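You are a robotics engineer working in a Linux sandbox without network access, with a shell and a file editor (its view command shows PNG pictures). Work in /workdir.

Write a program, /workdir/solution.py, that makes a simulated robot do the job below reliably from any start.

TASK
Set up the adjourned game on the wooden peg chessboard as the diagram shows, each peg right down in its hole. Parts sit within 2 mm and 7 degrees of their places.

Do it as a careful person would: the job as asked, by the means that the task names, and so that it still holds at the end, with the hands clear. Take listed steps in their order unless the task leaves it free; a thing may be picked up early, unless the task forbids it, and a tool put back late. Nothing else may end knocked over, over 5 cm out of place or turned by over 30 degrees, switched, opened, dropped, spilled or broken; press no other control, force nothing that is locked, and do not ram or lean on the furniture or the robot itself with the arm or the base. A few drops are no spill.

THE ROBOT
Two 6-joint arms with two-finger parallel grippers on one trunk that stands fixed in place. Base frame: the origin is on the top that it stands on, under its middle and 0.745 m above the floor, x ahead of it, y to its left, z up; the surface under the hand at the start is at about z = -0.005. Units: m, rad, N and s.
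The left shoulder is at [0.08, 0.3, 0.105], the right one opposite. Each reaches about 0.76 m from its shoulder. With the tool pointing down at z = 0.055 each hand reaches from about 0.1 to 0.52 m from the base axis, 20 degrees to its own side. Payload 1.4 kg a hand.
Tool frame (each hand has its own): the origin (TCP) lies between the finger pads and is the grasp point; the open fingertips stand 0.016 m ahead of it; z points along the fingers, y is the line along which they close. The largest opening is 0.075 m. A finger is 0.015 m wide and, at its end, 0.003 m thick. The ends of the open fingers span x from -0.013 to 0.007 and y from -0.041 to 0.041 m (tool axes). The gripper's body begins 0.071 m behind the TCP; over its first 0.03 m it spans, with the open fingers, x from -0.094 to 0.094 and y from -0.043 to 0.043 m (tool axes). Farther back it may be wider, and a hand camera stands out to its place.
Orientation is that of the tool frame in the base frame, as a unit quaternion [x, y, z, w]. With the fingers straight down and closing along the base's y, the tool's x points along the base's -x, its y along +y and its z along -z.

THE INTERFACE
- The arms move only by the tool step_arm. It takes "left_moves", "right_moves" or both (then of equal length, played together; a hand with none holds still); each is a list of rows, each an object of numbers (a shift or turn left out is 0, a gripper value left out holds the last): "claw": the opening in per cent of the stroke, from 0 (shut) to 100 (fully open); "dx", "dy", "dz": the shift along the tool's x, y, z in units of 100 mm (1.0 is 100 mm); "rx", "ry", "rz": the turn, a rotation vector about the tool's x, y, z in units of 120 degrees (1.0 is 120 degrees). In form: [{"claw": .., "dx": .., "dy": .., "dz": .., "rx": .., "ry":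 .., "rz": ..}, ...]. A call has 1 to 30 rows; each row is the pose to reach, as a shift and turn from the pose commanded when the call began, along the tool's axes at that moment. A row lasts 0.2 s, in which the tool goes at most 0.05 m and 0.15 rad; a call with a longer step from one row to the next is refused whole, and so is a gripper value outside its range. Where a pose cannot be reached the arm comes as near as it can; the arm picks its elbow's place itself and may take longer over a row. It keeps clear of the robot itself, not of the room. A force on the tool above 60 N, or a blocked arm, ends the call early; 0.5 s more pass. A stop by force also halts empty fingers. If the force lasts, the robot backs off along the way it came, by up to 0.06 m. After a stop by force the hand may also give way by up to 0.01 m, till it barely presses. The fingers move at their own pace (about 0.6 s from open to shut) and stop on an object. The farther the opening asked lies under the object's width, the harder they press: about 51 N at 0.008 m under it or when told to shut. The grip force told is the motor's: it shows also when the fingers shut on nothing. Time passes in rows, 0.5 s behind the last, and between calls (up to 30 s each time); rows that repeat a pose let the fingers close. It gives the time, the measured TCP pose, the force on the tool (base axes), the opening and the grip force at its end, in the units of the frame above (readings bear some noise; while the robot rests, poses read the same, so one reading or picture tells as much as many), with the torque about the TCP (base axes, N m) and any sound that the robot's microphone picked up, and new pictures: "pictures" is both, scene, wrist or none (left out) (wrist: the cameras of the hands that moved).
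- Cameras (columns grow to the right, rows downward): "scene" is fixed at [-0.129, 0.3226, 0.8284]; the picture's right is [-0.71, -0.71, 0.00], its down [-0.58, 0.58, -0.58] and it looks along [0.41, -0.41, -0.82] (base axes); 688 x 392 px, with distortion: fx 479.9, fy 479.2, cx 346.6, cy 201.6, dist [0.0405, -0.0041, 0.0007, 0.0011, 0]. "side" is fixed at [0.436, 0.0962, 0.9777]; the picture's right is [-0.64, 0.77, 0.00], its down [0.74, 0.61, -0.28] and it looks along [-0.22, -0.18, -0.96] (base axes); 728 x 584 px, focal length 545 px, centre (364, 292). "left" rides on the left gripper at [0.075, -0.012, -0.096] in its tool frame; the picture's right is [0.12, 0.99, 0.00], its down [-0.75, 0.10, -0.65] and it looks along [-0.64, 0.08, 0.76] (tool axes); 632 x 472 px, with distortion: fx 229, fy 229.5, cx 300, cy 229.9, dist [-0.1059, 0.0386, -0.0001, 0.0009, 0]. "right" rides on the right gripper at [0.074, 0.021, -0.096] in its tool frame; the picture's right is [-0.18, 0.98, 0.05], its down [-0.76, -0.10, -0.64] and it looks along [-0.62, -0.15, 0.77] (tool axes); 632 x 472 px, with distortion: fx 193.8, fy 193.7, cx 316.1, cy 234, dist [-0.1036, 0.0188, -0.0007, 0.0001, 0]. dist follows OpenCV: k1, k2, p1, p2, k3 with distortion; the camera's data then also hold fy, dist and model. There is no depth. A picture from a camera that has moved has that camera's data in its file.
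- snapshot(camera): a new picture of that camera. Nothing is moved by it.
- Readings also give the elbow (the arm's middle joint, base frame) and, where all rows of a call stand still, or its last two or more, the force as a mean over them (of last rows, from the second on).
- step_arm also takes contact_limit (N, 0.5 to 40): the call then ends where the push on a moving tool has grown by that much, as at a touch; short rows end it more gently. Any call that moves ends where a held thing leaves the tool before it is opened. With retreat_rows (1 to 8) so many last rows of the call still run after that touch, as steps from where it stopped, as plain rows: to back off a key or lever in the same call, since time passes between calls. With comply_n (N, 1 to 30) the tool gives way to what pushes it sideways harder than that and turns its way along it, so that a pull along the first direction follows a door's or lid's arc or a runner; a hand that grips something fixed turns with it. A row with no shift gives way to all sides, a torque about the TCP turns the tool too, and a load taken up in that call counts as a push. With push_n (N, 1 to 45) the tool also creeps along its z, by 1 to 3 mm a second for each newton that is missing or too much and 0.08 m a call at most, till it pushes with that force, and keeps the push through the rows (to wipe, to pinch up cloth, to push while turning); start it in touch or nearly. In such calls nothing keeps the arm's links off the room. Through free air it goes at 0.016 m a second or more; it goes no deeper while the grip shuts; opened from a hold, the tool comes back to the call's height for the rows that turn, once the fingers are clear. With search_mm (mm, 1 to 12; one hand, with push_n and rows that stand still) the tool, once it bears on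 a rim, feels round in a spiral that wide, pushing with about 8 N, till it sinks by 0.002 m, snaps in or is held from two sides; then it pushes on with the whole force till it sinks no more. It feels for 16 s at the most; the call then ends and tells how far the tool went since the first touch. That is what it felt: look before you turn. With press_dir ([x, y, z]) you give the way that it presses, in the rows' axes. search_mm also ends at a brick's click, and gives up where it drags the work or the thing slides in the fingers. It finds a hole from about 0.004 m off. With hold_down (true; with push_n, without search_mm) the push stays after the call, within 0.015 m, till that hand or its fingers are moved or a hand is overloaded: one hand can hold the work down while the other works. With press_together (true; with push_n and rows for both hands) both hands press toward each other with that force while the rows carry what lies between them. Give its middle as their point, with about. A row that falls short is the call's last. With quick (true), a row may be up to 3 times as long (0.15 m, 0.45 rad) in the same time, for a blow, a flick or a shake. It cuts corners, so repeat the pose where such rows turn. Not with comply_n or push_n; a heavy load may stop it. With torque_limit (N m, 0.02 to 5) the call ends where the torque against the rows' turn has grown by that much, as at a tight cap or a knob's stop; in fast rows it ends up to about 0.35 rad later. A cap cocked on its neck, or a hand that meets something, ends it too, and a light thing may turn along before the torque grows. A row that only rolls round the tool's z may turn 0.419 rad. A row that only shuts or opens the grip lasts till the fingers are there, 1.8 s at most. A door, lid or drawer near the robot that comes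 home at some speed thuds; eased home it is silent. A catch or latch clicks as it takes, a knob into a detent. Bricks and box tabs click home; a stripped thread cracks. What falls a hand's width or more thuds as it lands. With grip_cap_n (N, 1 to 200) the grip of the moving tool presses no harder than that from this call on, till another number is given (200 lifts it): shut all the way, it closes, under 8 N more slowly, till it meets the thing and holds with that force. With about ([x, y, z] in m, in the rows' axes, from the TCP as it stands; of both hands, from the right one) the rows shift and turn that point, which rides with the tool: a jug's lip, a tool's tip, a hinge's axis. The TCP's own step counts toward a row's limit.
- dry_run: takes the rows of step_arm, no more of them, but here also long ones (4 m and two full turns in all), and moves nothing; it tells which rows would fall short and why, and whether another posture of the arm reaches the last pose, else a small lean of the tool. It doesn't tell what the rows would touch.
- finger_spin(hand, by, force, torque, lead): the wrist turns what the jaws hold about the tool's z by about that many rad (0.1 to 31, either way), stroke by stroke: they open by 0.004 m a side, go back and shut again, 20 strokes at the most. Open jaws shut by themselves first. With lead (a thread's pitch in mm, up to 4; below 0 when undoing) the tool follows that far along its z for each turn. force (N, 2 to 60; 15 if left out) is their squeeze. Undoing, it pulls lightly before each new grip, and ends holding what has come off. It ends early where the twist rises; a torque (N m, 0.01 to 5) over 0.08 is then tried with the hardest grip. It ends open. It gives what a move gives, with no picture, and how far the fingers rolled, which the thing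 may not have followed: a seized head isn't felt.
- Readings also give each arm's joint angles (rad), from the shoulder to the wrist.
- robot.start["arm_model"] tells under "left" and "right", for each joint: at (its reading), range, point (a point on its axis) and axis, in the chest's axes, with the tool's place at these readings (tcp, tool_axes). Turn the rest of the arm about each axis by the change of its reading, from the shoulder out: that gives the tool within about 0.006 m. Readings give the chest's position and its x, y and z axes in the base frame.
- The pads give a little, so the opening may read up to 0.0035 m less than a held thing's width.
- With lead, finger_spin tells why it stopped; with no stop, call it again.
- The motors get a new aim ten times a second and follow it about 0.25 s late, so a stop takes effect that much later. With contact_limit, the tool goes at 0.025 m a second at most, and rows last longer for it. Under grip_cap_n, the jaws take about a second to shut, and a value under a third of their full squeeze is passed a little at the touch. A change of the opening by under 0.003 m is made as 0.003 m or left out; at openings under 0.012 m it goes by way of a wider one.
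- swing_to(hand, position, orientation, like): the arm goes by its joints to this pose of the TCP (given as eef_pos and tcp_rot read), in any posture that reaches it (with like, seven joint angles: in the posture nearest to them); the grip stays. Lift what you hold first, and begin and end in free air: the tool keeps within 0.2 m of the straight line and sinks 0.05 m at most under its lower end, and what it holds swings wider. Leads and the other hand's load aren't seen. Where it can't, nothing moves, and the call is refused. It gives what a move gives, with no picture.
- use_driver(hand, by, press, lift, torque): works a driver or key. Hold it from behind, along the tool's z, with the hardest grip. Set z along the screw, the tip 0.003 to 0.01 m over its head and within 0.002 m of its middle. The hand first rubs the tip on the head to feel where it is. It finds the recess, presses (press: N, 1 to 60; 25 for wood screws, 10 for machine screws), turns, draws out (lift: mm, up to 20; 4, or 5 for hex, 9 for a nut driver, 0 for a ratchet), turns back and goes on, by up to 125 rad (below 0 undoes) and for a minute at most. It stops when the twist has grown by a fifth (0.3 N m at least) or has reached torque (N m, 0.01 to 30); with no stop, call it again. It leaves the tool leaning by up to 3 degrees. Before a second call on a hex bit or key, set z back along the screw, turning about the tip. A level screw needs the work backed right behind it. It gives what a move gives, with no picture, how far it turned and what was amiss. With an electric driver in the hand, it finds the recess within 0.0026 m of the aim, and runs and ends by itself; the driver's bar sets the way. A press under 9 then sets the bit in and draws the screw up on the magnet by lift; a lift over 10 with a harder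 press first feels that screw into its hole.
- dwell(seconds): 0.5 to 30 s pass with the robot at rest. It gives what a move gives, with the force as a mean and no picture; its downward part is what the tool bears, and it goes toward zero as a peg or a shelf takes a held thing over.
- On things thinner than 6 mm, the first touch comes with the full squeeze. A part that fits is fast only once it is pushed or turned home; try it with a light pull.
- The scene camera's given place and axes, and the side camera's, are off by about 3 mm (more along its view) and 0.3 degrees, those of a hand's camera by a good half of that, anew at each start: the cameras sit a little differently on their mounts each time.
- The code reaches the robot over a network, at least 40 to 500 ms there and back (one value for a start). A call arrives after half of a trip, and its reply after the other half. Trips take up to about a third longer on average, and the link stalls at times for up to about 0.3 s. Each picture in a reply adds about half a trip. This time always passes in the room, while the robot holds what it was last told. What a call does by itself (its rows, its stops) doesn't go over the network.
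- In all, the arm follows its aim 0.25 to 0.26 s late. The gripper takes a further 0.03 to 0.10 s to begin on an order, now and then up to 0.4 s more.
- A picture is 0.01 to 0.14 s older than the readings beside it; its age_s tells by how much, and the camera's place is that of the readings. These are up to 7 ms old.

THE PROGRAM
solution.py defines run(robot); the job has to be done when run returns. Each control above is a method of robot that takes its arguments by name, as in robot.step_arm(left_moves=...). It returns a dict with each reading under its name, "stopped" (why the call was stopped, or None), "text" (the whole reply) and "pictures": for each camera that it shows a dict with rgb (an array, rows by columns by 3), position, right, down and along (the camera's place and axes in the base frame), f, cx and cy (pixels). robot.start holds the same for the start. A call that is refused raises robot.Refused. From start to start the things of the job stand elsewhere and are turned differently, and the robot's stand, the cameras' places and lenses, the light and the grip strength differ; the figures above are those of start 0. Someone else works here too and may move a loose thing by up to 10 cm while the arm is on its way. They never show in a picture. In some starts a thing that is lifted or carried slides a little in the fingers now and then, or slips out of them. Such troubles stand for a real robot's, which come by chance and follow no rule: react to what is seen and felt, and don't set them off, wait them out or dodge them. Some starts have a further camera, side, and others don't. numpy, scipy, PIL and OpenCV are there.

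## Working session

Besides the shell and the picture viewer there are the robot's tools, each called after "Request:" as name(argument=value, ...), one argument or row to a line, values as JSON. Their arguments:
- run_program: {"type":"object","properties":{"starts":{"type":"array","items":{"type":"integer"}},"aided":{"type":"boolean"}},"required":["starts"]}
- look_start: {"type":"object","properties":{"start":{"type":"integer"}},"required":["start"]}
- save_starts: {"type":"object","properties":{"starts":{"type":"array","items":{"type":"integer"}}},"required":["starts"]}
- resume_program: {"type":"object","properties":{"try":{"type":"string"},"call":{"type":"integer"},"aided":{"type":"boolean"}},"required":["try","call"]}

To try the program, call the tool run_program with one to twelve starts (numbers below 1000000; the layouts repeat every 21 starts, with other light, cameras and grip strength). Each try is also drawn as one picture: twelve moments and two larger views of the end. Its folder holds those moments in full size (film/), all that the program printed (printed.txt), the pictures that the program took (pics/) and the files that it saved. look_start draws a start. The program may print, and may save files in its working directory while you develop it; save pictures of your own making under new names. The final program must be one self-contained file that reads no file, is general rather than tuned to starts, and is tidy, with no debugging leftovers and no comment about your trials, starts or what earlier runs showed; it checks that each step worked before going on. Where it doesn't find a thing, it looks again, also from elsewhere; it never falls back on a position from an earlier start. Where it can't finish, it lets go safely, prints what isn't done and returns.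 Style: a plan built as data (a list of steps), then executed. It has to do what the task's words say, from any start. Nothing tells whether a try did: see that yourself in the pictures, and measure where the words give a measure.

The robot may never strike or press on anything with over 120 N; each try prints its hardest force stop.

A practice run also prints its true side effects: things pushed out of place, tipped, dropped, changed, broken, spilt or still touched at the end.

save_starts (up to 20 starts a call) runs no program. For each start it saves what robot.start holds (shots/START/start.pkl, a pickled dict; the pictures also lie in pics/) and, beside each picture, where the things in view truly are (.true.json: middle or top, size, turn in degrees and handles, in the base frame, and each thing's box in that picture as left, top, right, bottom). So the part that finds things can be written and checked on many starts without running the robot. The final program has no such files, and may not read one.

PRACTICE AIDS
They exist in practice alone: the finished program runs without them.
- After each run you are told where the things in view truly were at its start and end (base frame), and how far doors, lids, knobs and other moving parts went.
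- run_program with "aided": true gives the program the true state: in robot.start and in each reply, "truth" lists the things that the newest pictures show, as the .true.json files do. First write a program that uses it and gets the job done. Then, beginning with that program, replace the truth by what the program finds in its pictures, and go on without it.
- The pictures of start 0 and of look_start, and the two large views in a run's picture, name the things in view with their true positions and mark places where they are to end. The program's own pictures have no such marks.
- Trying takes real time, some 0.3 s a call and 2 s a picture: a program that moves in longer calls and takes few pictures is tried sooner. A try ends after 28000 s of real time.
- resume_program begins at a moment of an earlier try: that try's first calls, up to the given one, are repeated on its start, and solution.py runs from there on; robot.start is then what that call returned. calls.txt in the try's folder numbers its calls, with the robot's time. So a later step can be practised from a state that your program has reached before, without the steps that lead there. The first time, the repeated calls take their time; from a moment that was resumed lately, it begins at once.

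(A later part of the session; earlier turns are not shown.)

```bash
cd /workdir && cat src/60_arm.py src/50_scene.py
```

```text
# ---------------------------------------------------------------- an arm

# Expected size of each calibration term: joint offsets, backlash, base pose, camera mount.
TERM_SPREAD = np.repeat([0.05, 0.003, 0.02, 0.005, 0.004, 0.003], [6, 6, 3, 3, 3, 3])
REST = np.array([0.0, -0.3, 1.75, 1.5, 0.0, 0.0])
FINGER_LEVELS = np.array([16, 12, 8, 3, -3, -10, -18, -27, -36, -45, -55]) * MM


def backlash(terms, lead):
    """How far the joints are from their readings when the command is ahead by lead."""
    return terms[6:12] * np.tanh(lead / 0.003)


class Arm:
    """Moves one arm in the world frame and keeps its calibration up to date."""

    def __init__(self, robot, hand, scene):
        self.robot, self.hand, self.scene = robot, hand, scene
        self.stand = pose(position=ARM_BASE[hand])
        self.terms = np.zeros(len(TERM_SPREAD))
        self.sightings = []
        self.held = None        # a Piece whose frame is given in the tool's frame
        self.barred = []        # postures at which a try has failed
        self.random = np.random.default_rng(0)
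        self.rest = REST
        self.take_readings(robot.start)
        self.aim = self.q
        self.send_to(self.q)
        picture = self.call("snapshot", camera=hand)["pictures"][hand]
        self.lens = Lens(picture)
        self.given_mount = inv(self.stand @ forward(self.q)[0]) @ camera_pose(picture)

    # Where the arm is.

    def tool_at(self, q, lead=0.0, terms=None):
        terms = self.terms if terms is None else terms
        return self.stand @ nudge(terms[12:18]) @ forward(q + terms[:6] + backlash(terms, lead))[0]

    def joints_at(self, q):
        return apply(self.stand @ nudge(self.terms[12:18]), forward(q + self.terms[:6])[1])

    def solve(self, tool):
        return inverse(inv(self.stand @ nudge(self.terms[12:18])) @ tool) - self.terms[:6]

    def solve_leaning(self, tool):
        """Like solve, but lets the fingers lean outward as far as the wrist needs."""
        across = np.cross(unit((origin(tool) - origin(self.stand)) * [1, 1, 0]), Z)
        leans = turn(across, np.arange(0, 50, 2) * DEG)[:, :3, :3]
        q = self.solve(pose(leans @ tool[:3, :3], origin(tool)))
        return q[np.argmax(np.minimum(joint_margin(q), 0.02))]

    @property
    def other(self):
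        return next(arm for arm in self.scene.arms if arm is not self)

    @property
    def tool(self):
        return self.tool_at(self.q, self.aim - self.q)

    @property
    def mount(self):
        return self.given_mount @ nudge(self.terms[18:])

    def hand_spheres(self, opening, held):
        finger = finger_points(opening, FINGER_LEVELS, 0.004)
        groups = [(finger, np.zeros(len(finger))), (finger * [1, -1, 1], np.zeros(len(finger))),
                  (HAND_BODY[:, :3], HAND_BODY[:, 3]), (apply(self.mount, [-0.01 * Z]), [0.024])]
        if held is not None:
            groups.append(held.spheres())
        return tuple(np.concatenate(column) for column in zip(*groups))

    def gaps(self, q, opening, held, solids):
        """Least gap, up to 3 cm, from forearm, hand and load to the solids and the upper arm."""
        q = np.reshape(q, (-1, 6))
        centres, radii = self.hand_spheres(opening, held)
        hand = apply(self.tool_at(q), centres)
        shoulder, elbow, wrist, _ = np.moveaxis(self.joints_at(q)[:, None], 2, 0)
        gap = (Rod(shoulder, elbow, 0.038).distance(hand) - radii).min(1, initial=0.03)
        points = np.concatenate([hand, *np.linspace(elbow, wrist, 6)], 1)
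        radii = np.append(radii, np.full(6, 0.04))
        cells = np.append(np.floor(centres / 0.04) @ [1, 32, 1024], 0.5 + np.arange(6) // 2)
        for cell in np.unique(cells) if len(q) else ():
            group, radius = points[:, cells == cell], radii[cells == cell]
            middle = group.mean(1)
            bound = (length(group[0] - middle[0]) + radius).max()
            for solid in solids:
                near = solid.distance(middle) - bound < gap
                if near.any():
                    gap[near] = np.minimum(gap[near], (solid.distance(group[near]) - radius).min(1))
        return gap

    def rods(self, q):
        """The arm as an obstacle to the other one."""
        shoulder, elbow, pitch, wrist = self.joints_at(q)
        body, tips, camera = apply(self.tool_at(q), [(-0.044, 0, -0.07), (-0.015, 0, -0.01),
                                                     origin(self.mount)])
        return [Rod(shoulder, elbow, 0.045), Rod(elbow, pitch, 0.045), Rod(pitch, wrist, 0.055),
                Rod(wrist, body, 0.065), Rod(body, tips, 0.035), Rod(body, camera, 0.03)]

    def free_picture(self, opening):
        """1 where the gripper leaves the picture free, else 0."""
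        covered = np.zeros(self.lens.shape, np.uint8)
        parts = [finger_points(opening, np.linspace(*span, 4), 0.02) * [1, side, 1]
                 for span in zip(FINGER[:, 0], FINGER[1:, 0]) for side in (1, -1)]
        parts += [vec(*combinations([-0.094, 0.009], [-0.05, 0, 0.05], [-0.055, -0.09])),
                  vec(*combinations([-0.044, -0.014], [-0.032, 0.032], [-0.09, -0.16]))]
        for part in parts:
            fill_hull(covered, self.lens.pixels(apply(inv(self.mount), part)))
        covered[[0, -1], :] = covered[:, [0, -1]] = 1
        return 1 - cv2.dilate(covered, np.ones((3, 3), np.uint8))

    def misfit(self):
        """A function of the terms and a shift of the world that rates all board sightings."""
        q, lead, seen, known = (np.array(column) for column in zip(*self.sightings))
        under_tool = apply(inv(known), origin(self.tool_at(q))[:, None])[:, 0]
        probe = shift(*np.clip(under_tool[:, :2], -0.08, 0.08).T)
        seen, known = seen @ probe, known @ probe
        spread = 0.004 * length(origin(seen))[:, None]

        def errors(terms, world_shift=np.eye(4)):
            error = inv(world_shift @ known) @ self.tool_at(q, lead, terms) @ self.given_mount \
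                @ nudge(terms[18:]) @ seen
            error = np.hstack([origin(error) / spread, rotation_vector(error) / 0.003])
            return np.append(error / (1 + length(error)[:, None] ** 2 / 25) ** 0.35,
                             terms / TERM_SPREAD)

        return errors

    def scatter(self):
        """How badly the second worst board sighting fits the calibration."""
        errors = self.misfit()(self.terms)[:-len(self.terms)] if len(self.sightings) > 1 else np.zeros(12)
        return np.sort(length(errors.reshape(-1, 6)))[-2]

    def look(self):
        """Takes a picture; where the board shows, it updates the calibration or the board's pose."""
        view = View(self, self.call("snapshot", camera=self.hand)["pictures"][self.hand])
        known, trusted = self.scene.board, self.scene.anchored and len(self.sightings) >= 4
        board = sight_board(view, known, trusted)
        if board is None:
            return view
        view.board_in_camera = inv(view.pose) @ board
        slack = 0.004 + 0.01 * view.range_to(board)
        if known is None or trusted and board_shift(known, levelled_board(board)) > slack:
            self.scene.move_board(levelled_board(board))
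        self.sightings.append((view.q, view.lead, view.board_in_camera, self.scene.board))
        if self.scene.anchored:
            self.terms = least_squares(self.misfit(), self.terms, x_scale=TERM_SPREAD, max_nfev=8).x
        else:
            self.scene.anchor()
        view.refresh()
        return view

    # Motion.

    def call(self, control, **arguments):
        try:
            return getattr(self.robot, control)(**arguments)
        except self.robot.Refused as refusal:
            raise Failed(f"{control} was refused: {refusal}") from refusal

    def take_readings(self, reply):
        rotation = Rotation.from_quat(reply[f"{self.hand}_tcp_rot"]).as_matrix()
        self.q = inverse(inv(self.stand) @ pose(rotation, reply[f"{self.hand}_eef_pos"]))
        self.opening = reply[f"{self.hand}_grip_width"]
        self.motor_angles = reply[f"{self.hand}_joint angles"]

    def send_to(self, q):
        """Commands a nearby posture outright, so that rows have a known pose to start from."""
        q = np.clip(q, JOINT_MIN, JOINT_MAX)
        tool = self.stand @ forward(q)[0]
        with suppress(self.robot.Refused):      # close to the other arm, the last command stands
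            self.finish(q, self.robot.swing_to(
                hand=self.hand, position=origin(tool).tolist(), like=list(self.motor_angles),
                orientation=Rotation.from_matrix(tool[:3, :3]).as_quat().tolist()))

    def finish(self, aim, reply):
        self.take_readings(reply)
        self.aim = self.q if reply["stopped"] else aim
        if self.held and self.opening < 0.002:
            lost, self.held = self.held, None
            raise Failed(f"the {lost} slipped from the fingers")
        if reply["stopped"]:
            raise Failed(reply["stopped"])

    def rows(self, postures, opening=None):
        steps = inv(forward(self.aim)[0]) @ forward(postures)[0]
        values = np.hstack([origin(steps) / 0.1, rotation_vector(steps) / (120 * DEG)])
        rows = [dict(zip(("dx", "dy", "dz", "rx", "ry", "rz"), row)) for row in values.tolist()]
        if opening is not None:
            rows[0]["claw"] = float(100 * opening / STROKE)
        return {f"{self.hand}_moves": rows}

    def play(self, postures, opening=None, **options):
        """Goes through the postures, one row each."""
        postures = np.clip(postures, JOINT_MIN, JOINT_MAX)
        for batch in np.array_split(postures, -(-len(postures) // 30)):
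            self.finish(batch[-1], self.call("step_arm", **self.rows(batch, opening), **options))

    def set_opening(self, opening, **options):
        self.play([self.aim] * 2, opening, **options)

    def between(self, *postures):
        """Rows along straight lines in joint space."""
        rows = []
        for start, end in zip(postures, postures[1:]):
            tools = forward(np.linspace(start, end, 9))[0]
            steps = inv(tools[:-1]) @ tools[1:]
            count = max(8 * length(origin(steps)).max() / 0.025, abs(end - start).max() / 0.12,
                        8 * length(rotation_vector(steps)).max() / 0.13)
            rows.extend(np.linspace(start, end, int(count) + 2)[1:])
        return np.array(rows)

    def line(self, target, step=0.008):
        """Moves the tool straight to a pose, each joint sent ahead by what friction holds back."""
        start = self.tool
        move = inv(start) @ target
        move = np.append(rotation_vector(move), origin(move))
        count = 1 + int(max(length(move[:3]) / 0.08, length(move[3:]) / step))
        path = np.array([self.solve_leaning(start @ nudge(move * (k + 1) / count)) for k in range(count)])
        way, lead = path[-1] - self.solve(start), (self.aim - self.q) / DEAD_BAND
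        ahead = np.sign(way) * np.clip(np.sign(way) * lead, 0.8, 1.6)
        lead = DEAD_BAND * np.where(abs(way) > 0.0007, ahead, np.clip(lead, -0.5, 0.5))
        postures = [self.aim, *(path + lead - backlash(self.terms, lead))]
        self.play(self.between(*postures))
        if abs(self.aim - self.q).max() > 0.12:
            self.play(self.between(self.aim, *postures[-2::-1]))
            raise Failed(f"the {self.hand} hand met something")

    def settle(self, target, tolerance, back=Z):
        """Closes in on a pose from the side back, anew until the tool is in line with it.

        tolerance holds along the tool's x and y, and for stopping short.
        """
        aim = target
        for attempt in range(6):
            for distance in [0.012] * (attempt > 0) + [0.006, 0]:
                self.line(pose(position=distance * back) @ aim)
            miss = origin(self.tool) - origin(target)
            short = miss @ back
            miss -= short * back
            share = length(np.append(miss @ target[:3, :2], max(short, 0)) / tolerance)
            if share < 1 + attempt / 4:
                return
            aim = pose(position=-0.35 * miss - np.clip(short, 0, 0.002) * back) @ aim
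        if length(miss) > 0.004 or short > 0.004:
            raise Failed(f"the {self.hand} hand is held off its way")

    def choose_rest(self):
        """Swivels the resting posture away from the other arm as far as there is room."""
        postures = REST + np.outer(np.linspace(0.75, 0, 6) * np.sign(self.stand[1, 3]), np.eye(6)[0])
        self.rest = postures[np.minimum(self.scene.clearance(self, postures, STROKE, alone=True), 0.025).argmax()]

    def raised(self, tool):
        """The pose straight above from which the hand and its load pass over everything."""
        centres, radii = self.hand_spheres(self.opening, self.held)
        return shift(z=max(0, SAFE_HEIGHT + 0.02 - (apply(tool, centres)[:, 2] - radii).min())) @ tool

    def rise(self):
        self.line(self.raised(self.tool), 0.012)

    def go_above(self, tool, opening=None):
        """Goes over a pose and makes sure that the controller will let the hand down to it."""
        self.barred.append(self.solve(tool))
        self.travel(self.solve_leaning(self.raised(tool)), opening)
        way = np.linspace(self.aim, self.solve(shift(z=-0.008) @ tool), 5)[1:]
        if "fall short" in self.call("dry_run", **self.rows(way))["text"]:
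            raise OutOfReach(f"the {self.hand} hand would come too near the robot")
        self.barred.pop()

    def travel(self, goal, opening=None):
        """Goes to a posture through free air, by a detour where the straight way is blocked."""
        start = self.aim
        ends = [tip for tip in origin(self.tool_at(np.array([start, goal]))) if tip[2] < 0.17]

        def gaps(postures):
            return self.scene.clearance(self, postures, max(self.opening, opening or 0), self.held,
                                        SAFE_HEIGHT - 0.01, known_free=ends)

        needed = min(0.012, gaps([start, goal]).min() - 0.002)
        blend = self.random.uniform(0, 1, (400, 6))
        detours = start + blend * (goal - start) + self.random.normal(0, 0.3, blend.shape)
        detours = np.vstack([np.clip(detours, JOINT_MIN + 0.03, JOINT_MAX - 0.03), REST, self.rest])
        detours = detours[np.argsort(length(detours - start) + length(detours - goal))]

        def routes():
            yield []
            free = detours[gaps(detours) > 0.025]
            yield from ([detour] for detour in free[:40])
            yield from ([a, REST, b] for a, b in zip(free[:20], free[::-1]))

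        for route in routes():
            rows = self.between(start, *route, goal)
            if gaps(rows).min() >= needed:
                self.play(rows, opening)
                self.send_to(goal)
                if (abs(self.aim - self.q) > 3 * DEAD_BAND + 0.02).any():
                    self.send_to(self.q)
                    raise Failed(f"the {self.hand} arm did not get where it was sent")
                return
        raise OutOfReach(f"no free way for the {self.hand} arm")


# ---------------------------------------------------------------- what is in the way

SAFE_HEIGHT = 0.07      # loose things on the table are lower than this
POLE = [Rod(-0.03 * Z, 0.01 * Z, 0.06), Rod(0 * Z, Z, 0.028)]
ARM_STANDS = [solid for base in ARM_BASE.values() for solid in (
    Box(shift(0.058, base[1], 0.02), (0.09, 0.22, 0.04)), Rod(base + 0.03 * Z, base + 0.1 * Z, 0.048))]
# About the zone round the robot that its controller keeps the hands out of.
KEEP_CLEAR = [Rod(-0.03 * Z, 0.006 * Z, 0.069), POLE[1]] + [solid for base in ARM_BASE.values() for solid in (
    Box(shift(*base[:2], 0.058), (0.078, 0.236, 0.1)), Rod(base, base + (0.01, 0, 0.105), 0.05))]


def leaning_plane(foot_x, foot_y=0.0, yaw=0.0):
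    """Frame of a card's face that leans away from the robot, its origin on the table."""
    return shift(foot_x, foot_y) @ turn(Z, yaw - np.pi / 2) @ turn(X, CARD_LEAN)


class Scene:
    """What is known of the table."""

    def __init__(self):
        self.site = vec(0.31, 0, 0)     # the middle of the work area: where the board was first seen
        self.board = None
        self.card = None
        self.trays = []
        self.pieces = []
        self.seen_free = []             # points where pieces were found
        self.arms = []
        self.anchored = False

    def anchor(self):
        """Fits the board's place and both arms' calibration together."""
        arms = [arm for arm in self.arms if arm.sightings]
        misfits = [arm.misfit() for arm in arms]

        def split(values):
            return shift(*values[:2]) @ turn(Z, values[2]), values[3:].reshape(len(arms), -1)

        def errors(values):
            world_shift, terms = split(values)
            return np.concatenate([f(row, world_shift) for f, row in zip(misfits, terms)])

        start = np.concatenate([np.zeros(3)] + [arm.terms for arm in arms])
        world_shift, terms = split(least_squares(errors, start, x_scale="jac", max_nfev=20).x)
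        self.board = world_shift @ self.board
        self.site = origin(self.board)
        for arm, row in zip(arms, terms):
            arm.terms = row
            arm.sightings = [(*sighting[:3], self.board) for sighting in arm.sightings]

    def hole(self, square):
        """The frame of a piece that sits right down on a (file, rank) square."""
        file, rank = square
        return self.board @ shift((file - 3.5) * SQUARE, (rank - 3.5) * SQUARE, -PEG)

    def seated(self, square):
        """The piece that sits right down in the square's hole, or None."""
        return next((piece for piece in self.pieces if piece.axis[2] > np.cos(7 * DEG)
                     and length(origin(piece.frame) - origin(self.hole(square))) < 0.003), None)

    def board_points(self):
        span = np.linspace(-0.11, 0.11, 7)
        return apply(self.board, grid(span, span))

    def on_board(self, piece):
        return (abs(apply(inv(self.board), piece.middle)[:2]) < BOARD_SIZE[:2] / 2).all()

    def move_board(self, board):
        """Takes a new pose for the board; the pieces on it go along."""
        for piece in filter(self.on_board, self.pieces):
            piece.frame = board @ inv(self.board) @ piece.frame
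        self.board = board

    def blocks(self):
        return self.trays + ([] if self.board is None else [Box(self.board, BOARD_SIZE)])

    def surface(self, points):
        """Height of what a piece would rest on at these points."""
        return np.max([block.size[2] * (block.distance(points * [1, 1, 0] + 0.005 * Z) < 0)
                       for block in self.blocks()], 0)

    def footing(self, piece):
        """1 for a piece that rests on something, less the more it floats or is sunk in."""
        corners = np.vstack(PARTS[piece.kind])
        points = apply(piece.frame, corners)
        gaps = np.min([block.distance(points) for block in self.blocks()], 0)
        in_hole = piece.upright & (corners[:, 2] < PEG) & (gaps < 0)
        gap = np.minimum(np.where(in_hole, 0, gaps), points[:, 2]).min()
        return 1 / np.hypot(1, (gap / 0.006) ** 2)

    def in_sight(self, eye, points):
        clear = np.ones(points.shape[:-1], bool)
        low = points[..., 2] < BOARD_SIZE[2]
        for block in self.blocks():
            clear[low] &= block.entry(eye, points[low]) > 1
        return clear

    def overlapped(self, eye, points, piece):
        """Whether points of a piece are in one line of sight with any other piece."""
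        others = [other.spheres() for other in self.pieces if 0.002 < other.distance(piece.middle) < 0.09]
        if not others:
            return np.zeros(len(points), bool)
        centres, radii = (np.concatenate(column) for column in zip(*others))
        along = unit(points - eye) @ (centres - eye).T
        return (length(centres - eye) ** 2 - along ** 2 < radii ** 2).any(1)

    def connectors(self):
        """The parts that stand in the foam tray."""
        return [Box(tray.frame @ shift(z=0.02), tray.size + (-0.02, -0.024, 0.02))
                for tray in self.trays if tray.size is FOAM_SIZE]

    def card_box(self):
        return Box(self.card @ shift(0.058, -0.01, 0.002), (0.43, 0.33, 0.05))

    def surroundings(self, known_free):
        """The robot's own stand, the card, and bounds for what lies beyond the work area.

        The bounds give way to the points in known_free and to those where pieces were seen.
        """
        x, y, _ = np.transpose([[0.42, -0.39, 0], [0.42, 0.45, 0], self.site + (0.11, -0.38, 0),
                                *self.seen_free, *known_free])
        solids = POLE + ARM_STANDS + self.connectors() + [
            Box(shift(0, y.min() - 0.04) @ turn(X, -np.pi / 2), (4, 4, 1)),
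            Box(shift(0, y.max() + 0.04) @ turn(X, np.pi / 2), (4, 4, 1)),
            Box(shift(-0.23, self.site[1] - 0.61, 0.19), (1, 0.5, 0.13))]       # the window sill
        far = x.max() + 0.015
        if self.card is None:
            return solids + [Box(leaning_plane(far), (4, 4, 1))]
        return solids + [self.card_box(), Box(leaning_plane(far, self.card[1, 3] + 2.1), (4, 4, 1)),
                         Box(leaning_plane(max(far, self.card[0, 3] - 0.06)), (4, 4, 1))]

    def clearance(self, arm, q, opening, held=None, floor=0, ignore=None, known_free=(), alone=False):
        """The arm's least gap to anything in each posture; if alone, with the other arm at rest."""
        solids = self.surroundings(known_free) + self.blocks() + [Box(shift(z=floor), (4, 4, 1))]
        solids += [piece for piece in self.pieces if piece is not ignore]
        solids += arm.other.rods(arm.other.rest if alone else arm.other.q)
        return arm.gaps(q, opening, held, solids)
```

```bash
cd /workdir && cat src/75_planning.py src/90_job.py
```

```text
# ---------------------------------------------------------------- planning a move

# Heights (mm) at which a piece is taken: by the body, and by the head where it is to swing.
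GRIP_HEIGHTS = {"pawn": (28, 32), "rook": (37, 40), "knight": (33, 37), "bishop": (35, 41),
                "queen": (41, 51), "king": (43, 53)}
# Points (x, z in mm) of the pads that may meet it, each with a cost for being near their edge.
PAD_POINTS = [(-1, 7, 0), (-1, 10, 0.7), (2, 11, 2), (-4, 11, 2), (2.5, 12.5, 6), (-4, 12.5, 6)]
GRIP_WIDTH = 0.014
SWING_COST, STOPOVER_COST = 3, 10
TURNS = np.arange(-180, 180, 10) * DEG      # of a piece about its axis when it is put down


@dataclass
class Grip:
    """How the fingers hold a piece.

    A slant below zero has the peg toward the hand's camera. spin turns the hand round the
    piece's axis, and a twist of a quarter turn has the fingers close along that axis.
    """
    height: float
    slant: float
    pad: np.ndarray
    cost: float = 0.0
    swings: bool = False
    width: float = GRIP_WIDTH
    spin: float = 0.0
    twist: float = 0.0

    @property
    def tool(self):
        """The tool's pose in the piece's frame."""
        return shift(z=self.height) @ turn(Z, self.spin) @ DOWN @ turn(X, self.twist) \
            @ turn(Y, self.slant) @ pose(position=-self.pad)


def grips_for(kind):
    """Lists of grips of one width each: by body or head, then by the foot, then end to end."""
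    body, head = GRIP_HEIGHTS[kind]
    pads = [(vec(x, 0, z) * MM, cost) for x, z, cost in PAD_POINTS]
    usual = [Grip(height * MM, slant * DEG, pad, cost + (height == head and slant > -40),
                  height == head and slant <= -40 and pad[2] > 0.008)
             for height in (body, head) for pad, cost in pads for slant in range(-120, 101, 10)]
    if kind == "knight":        # by the cheeks, or by nose and mane
        for spins, width, cost in (((0, 180), 0.011, 0), ((90, 270), 0.019, 7)):
            yield [replace(grip, spin=spin * DEG, width=width, cost=grip.cost + cost)
                   for grip in usual for spin in spins]
    else:
        yield usual
    yield [Grip(0.0115, way * slant * DEG, pad, cost + 5, width=0.02)
           for pad, cost in pads[:4] for slant in range(60, 121, 10) for way in (1, -1)]
    yield [Grip(HEIGHT[kind] / 2, 0, pad, cost + 7, width=HEIGHT[kind], twist=way * twist * DEG)
           for pad, cost in pads[:4] for twist in range(80, 101, 5) for way in (1, -1)]


def pose_costs(arm, piece, tools, width):
    """The cost of having the hand at each pose, and the opening that it has best there."""
    q = arm.solve(tools)
    margin = np.minimum(joint_margin(q), joint_margin(arm.solve(shift(z=0.025) @ tools)) + 0.02)
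    costs, openings = np.full(len(tools), np.inf), np.zeros(len(tools))
    usable = np.flatnonzero((margin > 0.04) & (tools[:, 2, 2] < -0.7) & (abs(tools[:, 2, 1]) < 0.45))
    reach = length(origin(tools) - origin(arm.stand))
    base = (np.maximum(0.15 - margin, 0) / 0.08) ** 2 + (np.maximum(reach - 0.35, 0) / 0.12) ** 2 \
        + ((tools[:, 2, 0] + 0.15) / 0.35) ** 2 + (tools[:, 2, 1] / 0.2) ** 2
    robot = KEEP_CLEAR + arm.other.rods(arm.other.rest)
    base[usable] += ((0.03 - arm.gaps(q[usable], width + 0.01, None, robot)) / 0.009) ** 2
    for posture in arm.barred:
        base += 12 * np.exp(-(length(q - posture) / 0.35) ** 2
                            - (length(origin(tools) - origin(arm.tool_at(posture))) / 0.03) ** 2)

    def gaps(poses, opening):
        return arm.scene.clearance(arm, arm.solve(poses), opening, ignore=piece, alone=True)

    for play in (0.007, 0.004, 0.002, 0.001):
        opening = min(width + 2 * play, STROKE)
        gap = gaps(shift(z=0.006) @ tools[usable], opening)
        tight = gap < 0.0055
        gap[tight] -= gaps(tools[usable[tight]], opening) < -0.001
        cost = base[usable] + ((0.007 - np.minimum(gap, play)) / 0.002) ** 2
        better = (gap > -0.001) & (cost < costs[usable])
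        costs[usable[better]], openings[usable[better]] = cost[better], opening
        usable = usable[gap < play * 0.6]
    return costs, openings


@dataclass
class Stance:
    """A pose of the hand at which a piece is taken or let go, and the piece's frame there."""
    cost: float
    tool: np.ndarray
    opening: float
    frame: np.ndarray


def best_stances(arm, piece, frames, holds, width=GRIP_WIDTH, extra=0.0):
    """For each hold (the tool in the piece's frame), the best stance among the piece's frames."""
    tools = frames @ np.array(holds)[:, None]
    costs, openings = (column.reshape(len(holds), -1)
                       for column in pose_costs(arm, piece, tools.reshape(-1, 4, 4), width))
    costs += extra
    return [Stance(costs[best], tools[best], openings[best], frames[best[1]])
            for best in enumerate(costs.argmin(1))]


def pick_stances(arm, piece, grips):
    holds, width = [grip.tool for grip in grips], grips[0].width
    if piece.kind == "knight" and width < 0.02:
        return best_stances(arm, piece, piece.frame @ turn(Z, vec(0, -8, 8) * DEG), holds, width, (0, 1, 1))
    frames = frame_along(piece.axis, origin(piece.frame)) @ turn(Z, np.arange(0, 360, 6) * DEG)
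    return best_stances(arm, piece, frames, holds, width)


def put_stances(arm, piece, places, holds, width=GRIP_WIDTH, turn_costs=0.0):
    frames = places[:, None] @ turn(Z, TURNS)
    return best_stances(arm, piece, frames.reshape(-1, 4, 4), holds, width, turn_costs)


def uncrowded(points, solids, room):
    """Which of the points have this much room, and a cost for each that has little more."""
    gap = np.min([solid.distance(points) for solid in solids] + [np.ones(len(points))], 0)
    return gap > room, 6 * np.maximum(1.5 - gap[gap > room] / room, 0)


def free_spots(scene, pieces):
    """Points of the table where a piece can lie, and how crowded each is."""
    points = grid(np.arange(0.13, 0.45, 0.02), scene.site[1] + np.arange(-0.32, 0.3, 0.02), 0.0085)
    points = points.reshape(-1, 3)
    free, crowding = uncrowded(points, pieces + scene.blocks() + scene.surroundings([]), 0.04)
    return points[free], crowding


def stopovers(scene, piece, giver, taker):
    """Free places where one arm can leave a piece and the next can take it up well."""
    head, pad = GRIP_HEIGHTS[piece.kind][1] * MM, vec(-1, 0, 10) * MM
    others = [other for other in scene.pieces if other is not piece]
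    if piece.upright:
        places = scene.hole(combinations(range(8), range(8)))
        free, costs = uncrowded(origin(places) + 0.03 * Z, others + [piece], 0.022)
        places, slants = places[free], (-20, -20)
    else:
        spots, crowding = free_spots(scene, others)
        places = pose(position=spots)[:, None] @ turn(Z, np.arange(0, 360, 30) * DEG) \
            @ turn(X, 94 * DEG) @ shift(z=-0.03)
        places, costs, slants = places.reshape(-1, 4, 4), np.repeat(crowding, 12), (90, -90)
    for arm, slant in zip((giver, taker), slants):
        tools = places[:, None] @ turn(Z, np.arange(0, 360, 30) * DEG) @ Grip(head, slant * DEG, pad).tool
        costs += pose_costs(arm, piece, tools.reshape(-1, 4, 4), GRIP_WIDTH)[0].reshape(-1, 12).min(1)
    return places[[k for k in np.argsort(costs)[:3] if np.isfinite(costs[k])]]


@dataclass
class Move:
    """One arm takes a piece, perhaps has it swung to another slant, and puts it at one of places."""
    cost: float
    arm: Arm
    piece: Piece
    grip: Grip
    pick: Stance
    swing_to: float | None
    places: np.ndarray
    turn_costs: np.ndarray
    put: Stance | None = None

    def __post_init__(self):
        self.board = self.arm.scene.board
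        self.into_hole = self.places[0, 2, 2] > 0.9


def moves_to(arm, piece, grips, picks, places, turn_costs=0.0, extra=0.0):
    """Every way for an arm to bring the piece to one of the places."""
    ways = [(grip, pick, None) for grip, pick in zip(grips, picks) if np.isfinite(pick.cost)]
    if not ways or not len(places):
        return []
    grip, pick, _ = min(ways, key=lambda way: (not way[0].swings, way[0].cost + way[1].cost))
    ways += [(grip, pick, slant * DEG) for slant in (-25, -15, -5) if grip.swings]
    holds = [(grip if slant is None else replace(grip, slant=slant)).tool for grip, _, slant in ways]
    puts = put_stances(arm, piece, places, holds, grip.width, turn_costs)
    return [Move(extra + grip.cost + pick.cost + put.cost + SWING_COST * (slant is not None),
                 arm, piece, grip, pick, slant, places, turn_costs)
            for (grip, pick, slant), put in zip(ways, puts) if np.isfinite(put.cost)]


def plan_move(scene, piece, square, moves_made=0):
    """The best move that brings a piece to its square, or to a stopover on the way; else None.

    A knight is to face the h file, as in the diagram; where that takes a second move, it is
    first set down in its hole turned.
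    """
    hole, there = scene.hole(square)[None], scene.seated(square) is piece
    centres, radii = replace(piece, frame=hole[0]).spheres()
    taken = any((other.distance(centres) < radii).any() for other in scene.pieces if other is not piece)
    if taken and not scene.on_board(piece):
        return None
    turn_costs = np.where((TURNS != 0) & (piece.kind == "knight"), np.inf if there else 4 + 2.5 * abs(TURNS), 0)
    hanging = Grip(GRIP_HEIGHTS[piece.kind][1] * MM, -20 * DEG, 0.01 * Z).tool
    onward = {arm: STOPOVER_COST * (1 + moves_made / 2) + put_stances(arm, piece, hole, [hanging])[0].cost
              for arm in scene.arms}
    places_for, moves = cache(partial(stopovers, scene, piece)), []

    def promising(cost):
        return cost < min((move.cost for move in moves), default=np.inf)

    for grips in grips_for(piece.kind):
        picks = {arm: pick_stances(arm, piece, grips) for arm in scene.arms if promising(grips[0].cost)}
        for arm in () if taken else picks:
            moves += moves_to(arm, piece, grips, picks[arm], hole, turn_costs)
        for giver, taker in () if there else itertools.product(picks, scene.arms):
            if promising(grips[0].cost + onward[taker] + min(pick.cost for pick in picks[giver])):
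                moves += moves_to(giver, piece, grips, picks[giver], places_for(giver, taker), extra=onward[taker])
    return min(moves, key=lambda move: move.cost, default=None)


# ---------------------------------------------------------------- the job

SURE, LIKELY = 0.35, 0.26       # scores of a piece that needs no closer look, and that passes one
ROUNDS, MOST_FAILURES = 4, 24   # passes over the open squares, and failed moves in all


class Job:
    def __init__(self, robot):
        self.scene = Scene()
        self.arms = self.scene.arms = [Arm(robot, hand, self.scene) for hand in HANDS]
        self.views = []
        self.position = {}      # (colour, kind) by (file, rank), as the diagram shows
        self.failures = 0

    def park(self, but=None):
        for arm in sorted(self.arms, key=lambda arm: abs(arm.tool[1, 3])):
            if arm is not but and abs(arm.aim - arm.rest).max() > 0.03:
                arm.travel(arm.rest)

    def survey(self, points, distance, count, normal=Z, arms=None, enough=0.0):
        """Takes pictures of the points from several sides."""
        views = []
        for arm, q in choose_views(arms or self.arms, points, normal, distance, count, enough):
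            try:
                self.park(but=arm)
                arm.travel(q, STROKE)
                views.append(arm.look())
            except Failed as reason:
                print(f"Leaving out a viewpoint: {reason}")
        return views

    def find_board(self):
        """Finds the board, calibrates both arms on it and reads which side is White's."""
        scene = self.scene
        for count in (2, 4, 8):
            if scene.board is None:
                self.views += self.survey(grid(np.arange(0.2, 0.46, 0.04), np.arange(-0.45, 0.4, 0.04)), 0.3, count)
        if scene.board is None:
            raise Failed("the board was not found")
        for wanted in (5, 8, 11):
            for arm, _ in itertools.product(self.arms, range(3)):
                arm.other.choose_rest()
                if len(arm.sightings) < wanted:
                    self.views += self.survey(scene.board_points(), 0.2, wanted + 2 - len(arm.sightings), arms=[arm])
            match = label_match([(view, view.pose @ view.board_in_camera) for view in self.views
                                 if view.board_in_camera is not None])
            note("board", round(match, 2), [round(arm.scatter(), 2) for arm in self.arms])
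            if wanted == 5 and max(arm.scatter() for arm in self.arms) > 99:
                print("The board was moved between two pictures; measuring it anew")
                self.views, self.arms[0].sightings, self.arms[1].sightings = [], [], []
            elif abs(match) > 0.1:
                break
        else:
            raise Failed("the board's labels could not be read")
        scene.anchored = True
        half_turn = turn(Z, np.pi * (match < 0))
        scene.board = scene.board @ half_turn
        for view in self.views:
            view.refresh()
            if view.board_in_camera is not None:
                view.board_in_camera = view.board_in_camera @ half_turn

    def read_card(self):
        """Finds the card behind the board and reads the position from its diagram."""
        scene, sightings, views = self.scene, [], list(self.views)
        foot, yaw = combinations(np.arange(0.42, 0.65, 0.02), np.arange(-20, 21, 5) * DEG)
        planes = leaning_plane(foot, scene.site[1], yaw)
        for attempt in range(5):
            found = [(view, find_checker(view, planes, CARD_SQUARE)) for view in views]
            sightings += [(view, card) for view, card in found
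                          if card is not None and abs(card[2, 1] - np.sin(CARD_LEAN)) < 0.08]
            if sightings:
                places = np.array([origin(card) for _, card in sightings])
                apart = length(places[:, None] - places)
                central = apart.sum(1).argmin()
                scene.card = sightings[central][1]
                agreeing = list(itertools.compress(sightings, apart[central] < 0.02))
                self.position = attempt and read_diagram(agreeing) or {}
                if self.position:
                    return
                card, span = scene.card, np.linspace(-4, 4, 7) * CARD_SQUARE
            else:
                card = leaning_plane(0.5, scene.site[1]) @ shift(y=0.16)
                span = np.linspace(-0.3, 0.3, 9)
            views = self.survey(apply(card, grid(span, span)), 0.22, 3 + attempt, card[:3, 2])
        raise Failed("the diagram could not be read")

    def work_area(self, step, spot=None, radius=np.inf, border=0.0):
        """A grid over the part of the table where pieces may be, within radius of the spot."""
        middle = np.zeros(2) if spot is None else spot[:2]
        low = np.maximum(middle - radius, (0.03, self.scene.site[1] - 0.41))
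        high = np.minimum(middle + radius, (0.6, self.scene.site[1] + 0.39 + border))
        return grid(*(np.arange(*ends, step) for ends in zip(low, high)))

    def missing(self):
        known = Counter((piece.colour, piece.kind) for piece in self.scene.pieces)
        return list((Counter(self.position.values()) - known).elements())

    def recheck(self, pieces, views, decide):
        """Fits known pieces to new views; returns those in doubt or, to decide, forgets the gone ones."""
        scene, doubtful = self.scene, []
        for piece in pieces:
            near = best_views(views, scene, piece.at(PEG + 0.003), 6)
            if scene.on_board(piece):
                near = [view.tied_to(scene.board) for view in near]
            seen = fit_piece(piece, near, scene, SEATED if piece.upright else LOOSE)
            note("check", piece, seen)
            score = seen.score * scene.footing(seen)
            unchanged = length(seen.at(0) - piece.at(0)) < (0.0025 if scene.on_board(piece) else 0.004)
            if not decide and not (len(near) >= 2 and score > SURE and unchanged):
                doubtful.append(piece)
            elif score < LIKELY:
                scene.pieces.remove(piece)
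            else:
                piece.frame, piece.score = seen.frame, seen.score
        return doubtful

    def seek(self, area, views, decide):
        """Adds the missing pieces that show in the area; returns those in doubt."""
        sought, doubtful = self.missing(), []
        found = assign(find_candidates(views, self.scene, area, sought), sought) if sought else []
        note("found", found)
        for piece, lead in found:
            sure = piece.score > LIKELY and lead > 0.04 if decide else piece.score > SURE and lead > 0.12
            (self.scene.pieces if sure else doubtful).append(piece)
        return doubtful

    def take_stock(self, spot=None):
        """Finds where all pieces are now, looking round the spot first and everywhere if need be."""
        scene = self.scene
        for radius in [0.16] * (spot is not None) + [np.inf] * 2:
            points = self.work_area(0.03, spot, radius)
            points = points[apply(inv(scene.card), points)[..., 2] > -0.07]
            views, self.views = self.views, []
            views += self.survey(points, 0.25, 18, enough=0.02) if np.isinf(radius) else self.survey(points, 0.2, 6)
            for view in views:
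                view.refresh()
            if np.isinf(radius):
                scene.trays = find_trays(views, self.work_area(0.0015, border=0.12),
                                         [Box(scene.board, BOARD_SIZE), *POLE, *ARM_STANDS])
            area = self.work_area(0.003, spot, radius)
            known = [piece for piece in scene.pieces if length((points - piece.middle)[:, :2]).min() < 0.03]
            known = self.recheck(known, views, False)
            doubtful = known + self.seek(area, views, False)
            if doubtful:
                close = [piece.middle + grid([-0.015, 0.015], [-0.015, 0.015]) for piece in doubtful]
                views += self.survey(close, 0.15, min(2 + len(doubtful), 8))
                self.recheck(known, views, True)
                self.seek(area, views, True)
            scene.seen_free += [piece.middle for piece in scene.pieces if not scene.on_board(piece)]
            if not self.missing():
                return

    def piece_for(self, square):
        """The loose piece that goes to this square; like pieces share out their squares by distance."""
        scene, wanted = self.scene, self.position[square]
        squares = [other for other in self.open_squares() if self.position[other] == wanted]
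        done = [scene.seated(other) for other in self.position if other not in self.open_squares()]
        pieces = [piece for piece in scene.pieces if (piece.colour, piece.kind) == wanted and piece not in done]
        ways = [length(piece.middle - origin(scene.hole(other))) ** 2 for other in squares for piece in pieces]
        pairs = zip(*linear_sum_assignment(np.reshape(ways, (len(squares), len(pieces)))))
        return next((pieces[column] for row, column in pairs if squares[row] == square), None)

    def open_squares(self):
        return [square for square, wanted in self.position.items()
                if str(self.scene.seated(square)) != " ".join(wanted)]

    def turned_knight(self, square):
        """The knight on this square if it does not face the h file, else None."""
        piece = self.scene.seated(square)
        if piece and piece.kind == "knight" and piece.frame[:3, 0] @ self.scene.board[:3, 0] < np.cos(6 * DEG):
            return piece
        return None

    def clear_hands(self):
        """Gets both hands into free air and empty; returns where a piece was set aside, if one was."""
        spot = None
        for arm in sorted(self.arms, key=lambda arm: arm.held is not None):
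            for _ in range(5):
                try:
                    arm.send_to(arm.q)
                    arm.rise()
                    if arm.held:
                        self.park(but=arm)
                        set_aside(arm)
                        spot = origin(arm.tool)
                    break
                except Failed as reason:
                    print(f"Freeing the {arm.hand} hand: {reason}")
            if arm.held:
                set_down(arm)
                spot = origin(arm.tool)
        return spot

    def fill(self, square):
        """Brings the right piece to a square, looking again and trying anew where a move fails."""
        before = self.failures
        for count in range(8):
            piece = self.piece_for(square) or self.turned_knight(square)
            hopeful = piece and self.failures < min(before + 3, MOST_FAILURES)
            move = hopeful and plan_move(self.scene, piece, square, count)
            if not move:
                note("left", piece)
                return
            note("move", move, square)
            try:
                self.park(but=move.arm)
                for action in actions(move):
                    action(move)
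            except Failed as reason:
                print(f"Trying anew: {reason}")
                if isinstance(reason, OutOfReach) and not move.arm.held:
                    continue
                self.failures += 1
                move.arm.barred.append(move.arm.solve(move.pick.tool))
                spot = origin(move.arm.tool)
                aside = self.clear_hands()
                self.take_stock(None if self.failures == before + 2 else spot if aside is None else aside)

    def check_board(self):
        self.take_stock(origin(self.scene.board))

    def describe(self, square):
        return f"{' '.join(self.position[square])} on {'abcdefgh'[square[0]]}{square[1] + 1}"


# ---------------------------------------------------------------- the plan

@dataclass
class Step:
    name: str
    action: Callable
    vital: bool = False     # the later steps of its plan cannot do without it


def opening_plan(job):
    return [Step("raise the hands", job.park),
            Step("find the board", job.find_board, vital=True),
            Step("read the diagram", job.read_card, vital=True),
            Step("find the pieces", job.take_stock)]


def setting_plan(job):
    """A step for each open square, standing pieces and short ones first, and a look at the result."""
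    def order(square):
        piece, (colour, kind) = job.piece_for(square), job.position[square]
        return not (piece and piece.upright), HEIGHT[kind], colour

    return [Step(f"put the {job.describe(square)}", partial(job.fill, square))
            for square in sorted(job.open_squares(), key=order)] + [Step("check the board", job.check_board)]


def closing_plan(job):
    return [Step("let go", job.clear_hands), Step("take the hands away", job.park)]


def execute(plan, job):
    """Runs the steps in turn; after one that fails, the hands are freed first."""
    for step in plan:
        try:
            step.action()
        except Exception as reason:
            print(f"Could not {step.name}: {reason}")
            note("trace")
            with suppress(Exception):
                job.clear_hands()
            if step.vital:
                return


def run(robot):
    job = Job(robot)
    execute(opening_plan(job), job)
    for _ in range(ROUNDS):
        if job.open_squares():
            execute(setting_plan(job), job)
    execute(closing_plan(job), job)
    left = [job.describe(square) for square in job.open_squares()] if job.position else ["the whole position"]
    print(f"Not done: {', '.join(left)}" if left else "The position is set up")
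```

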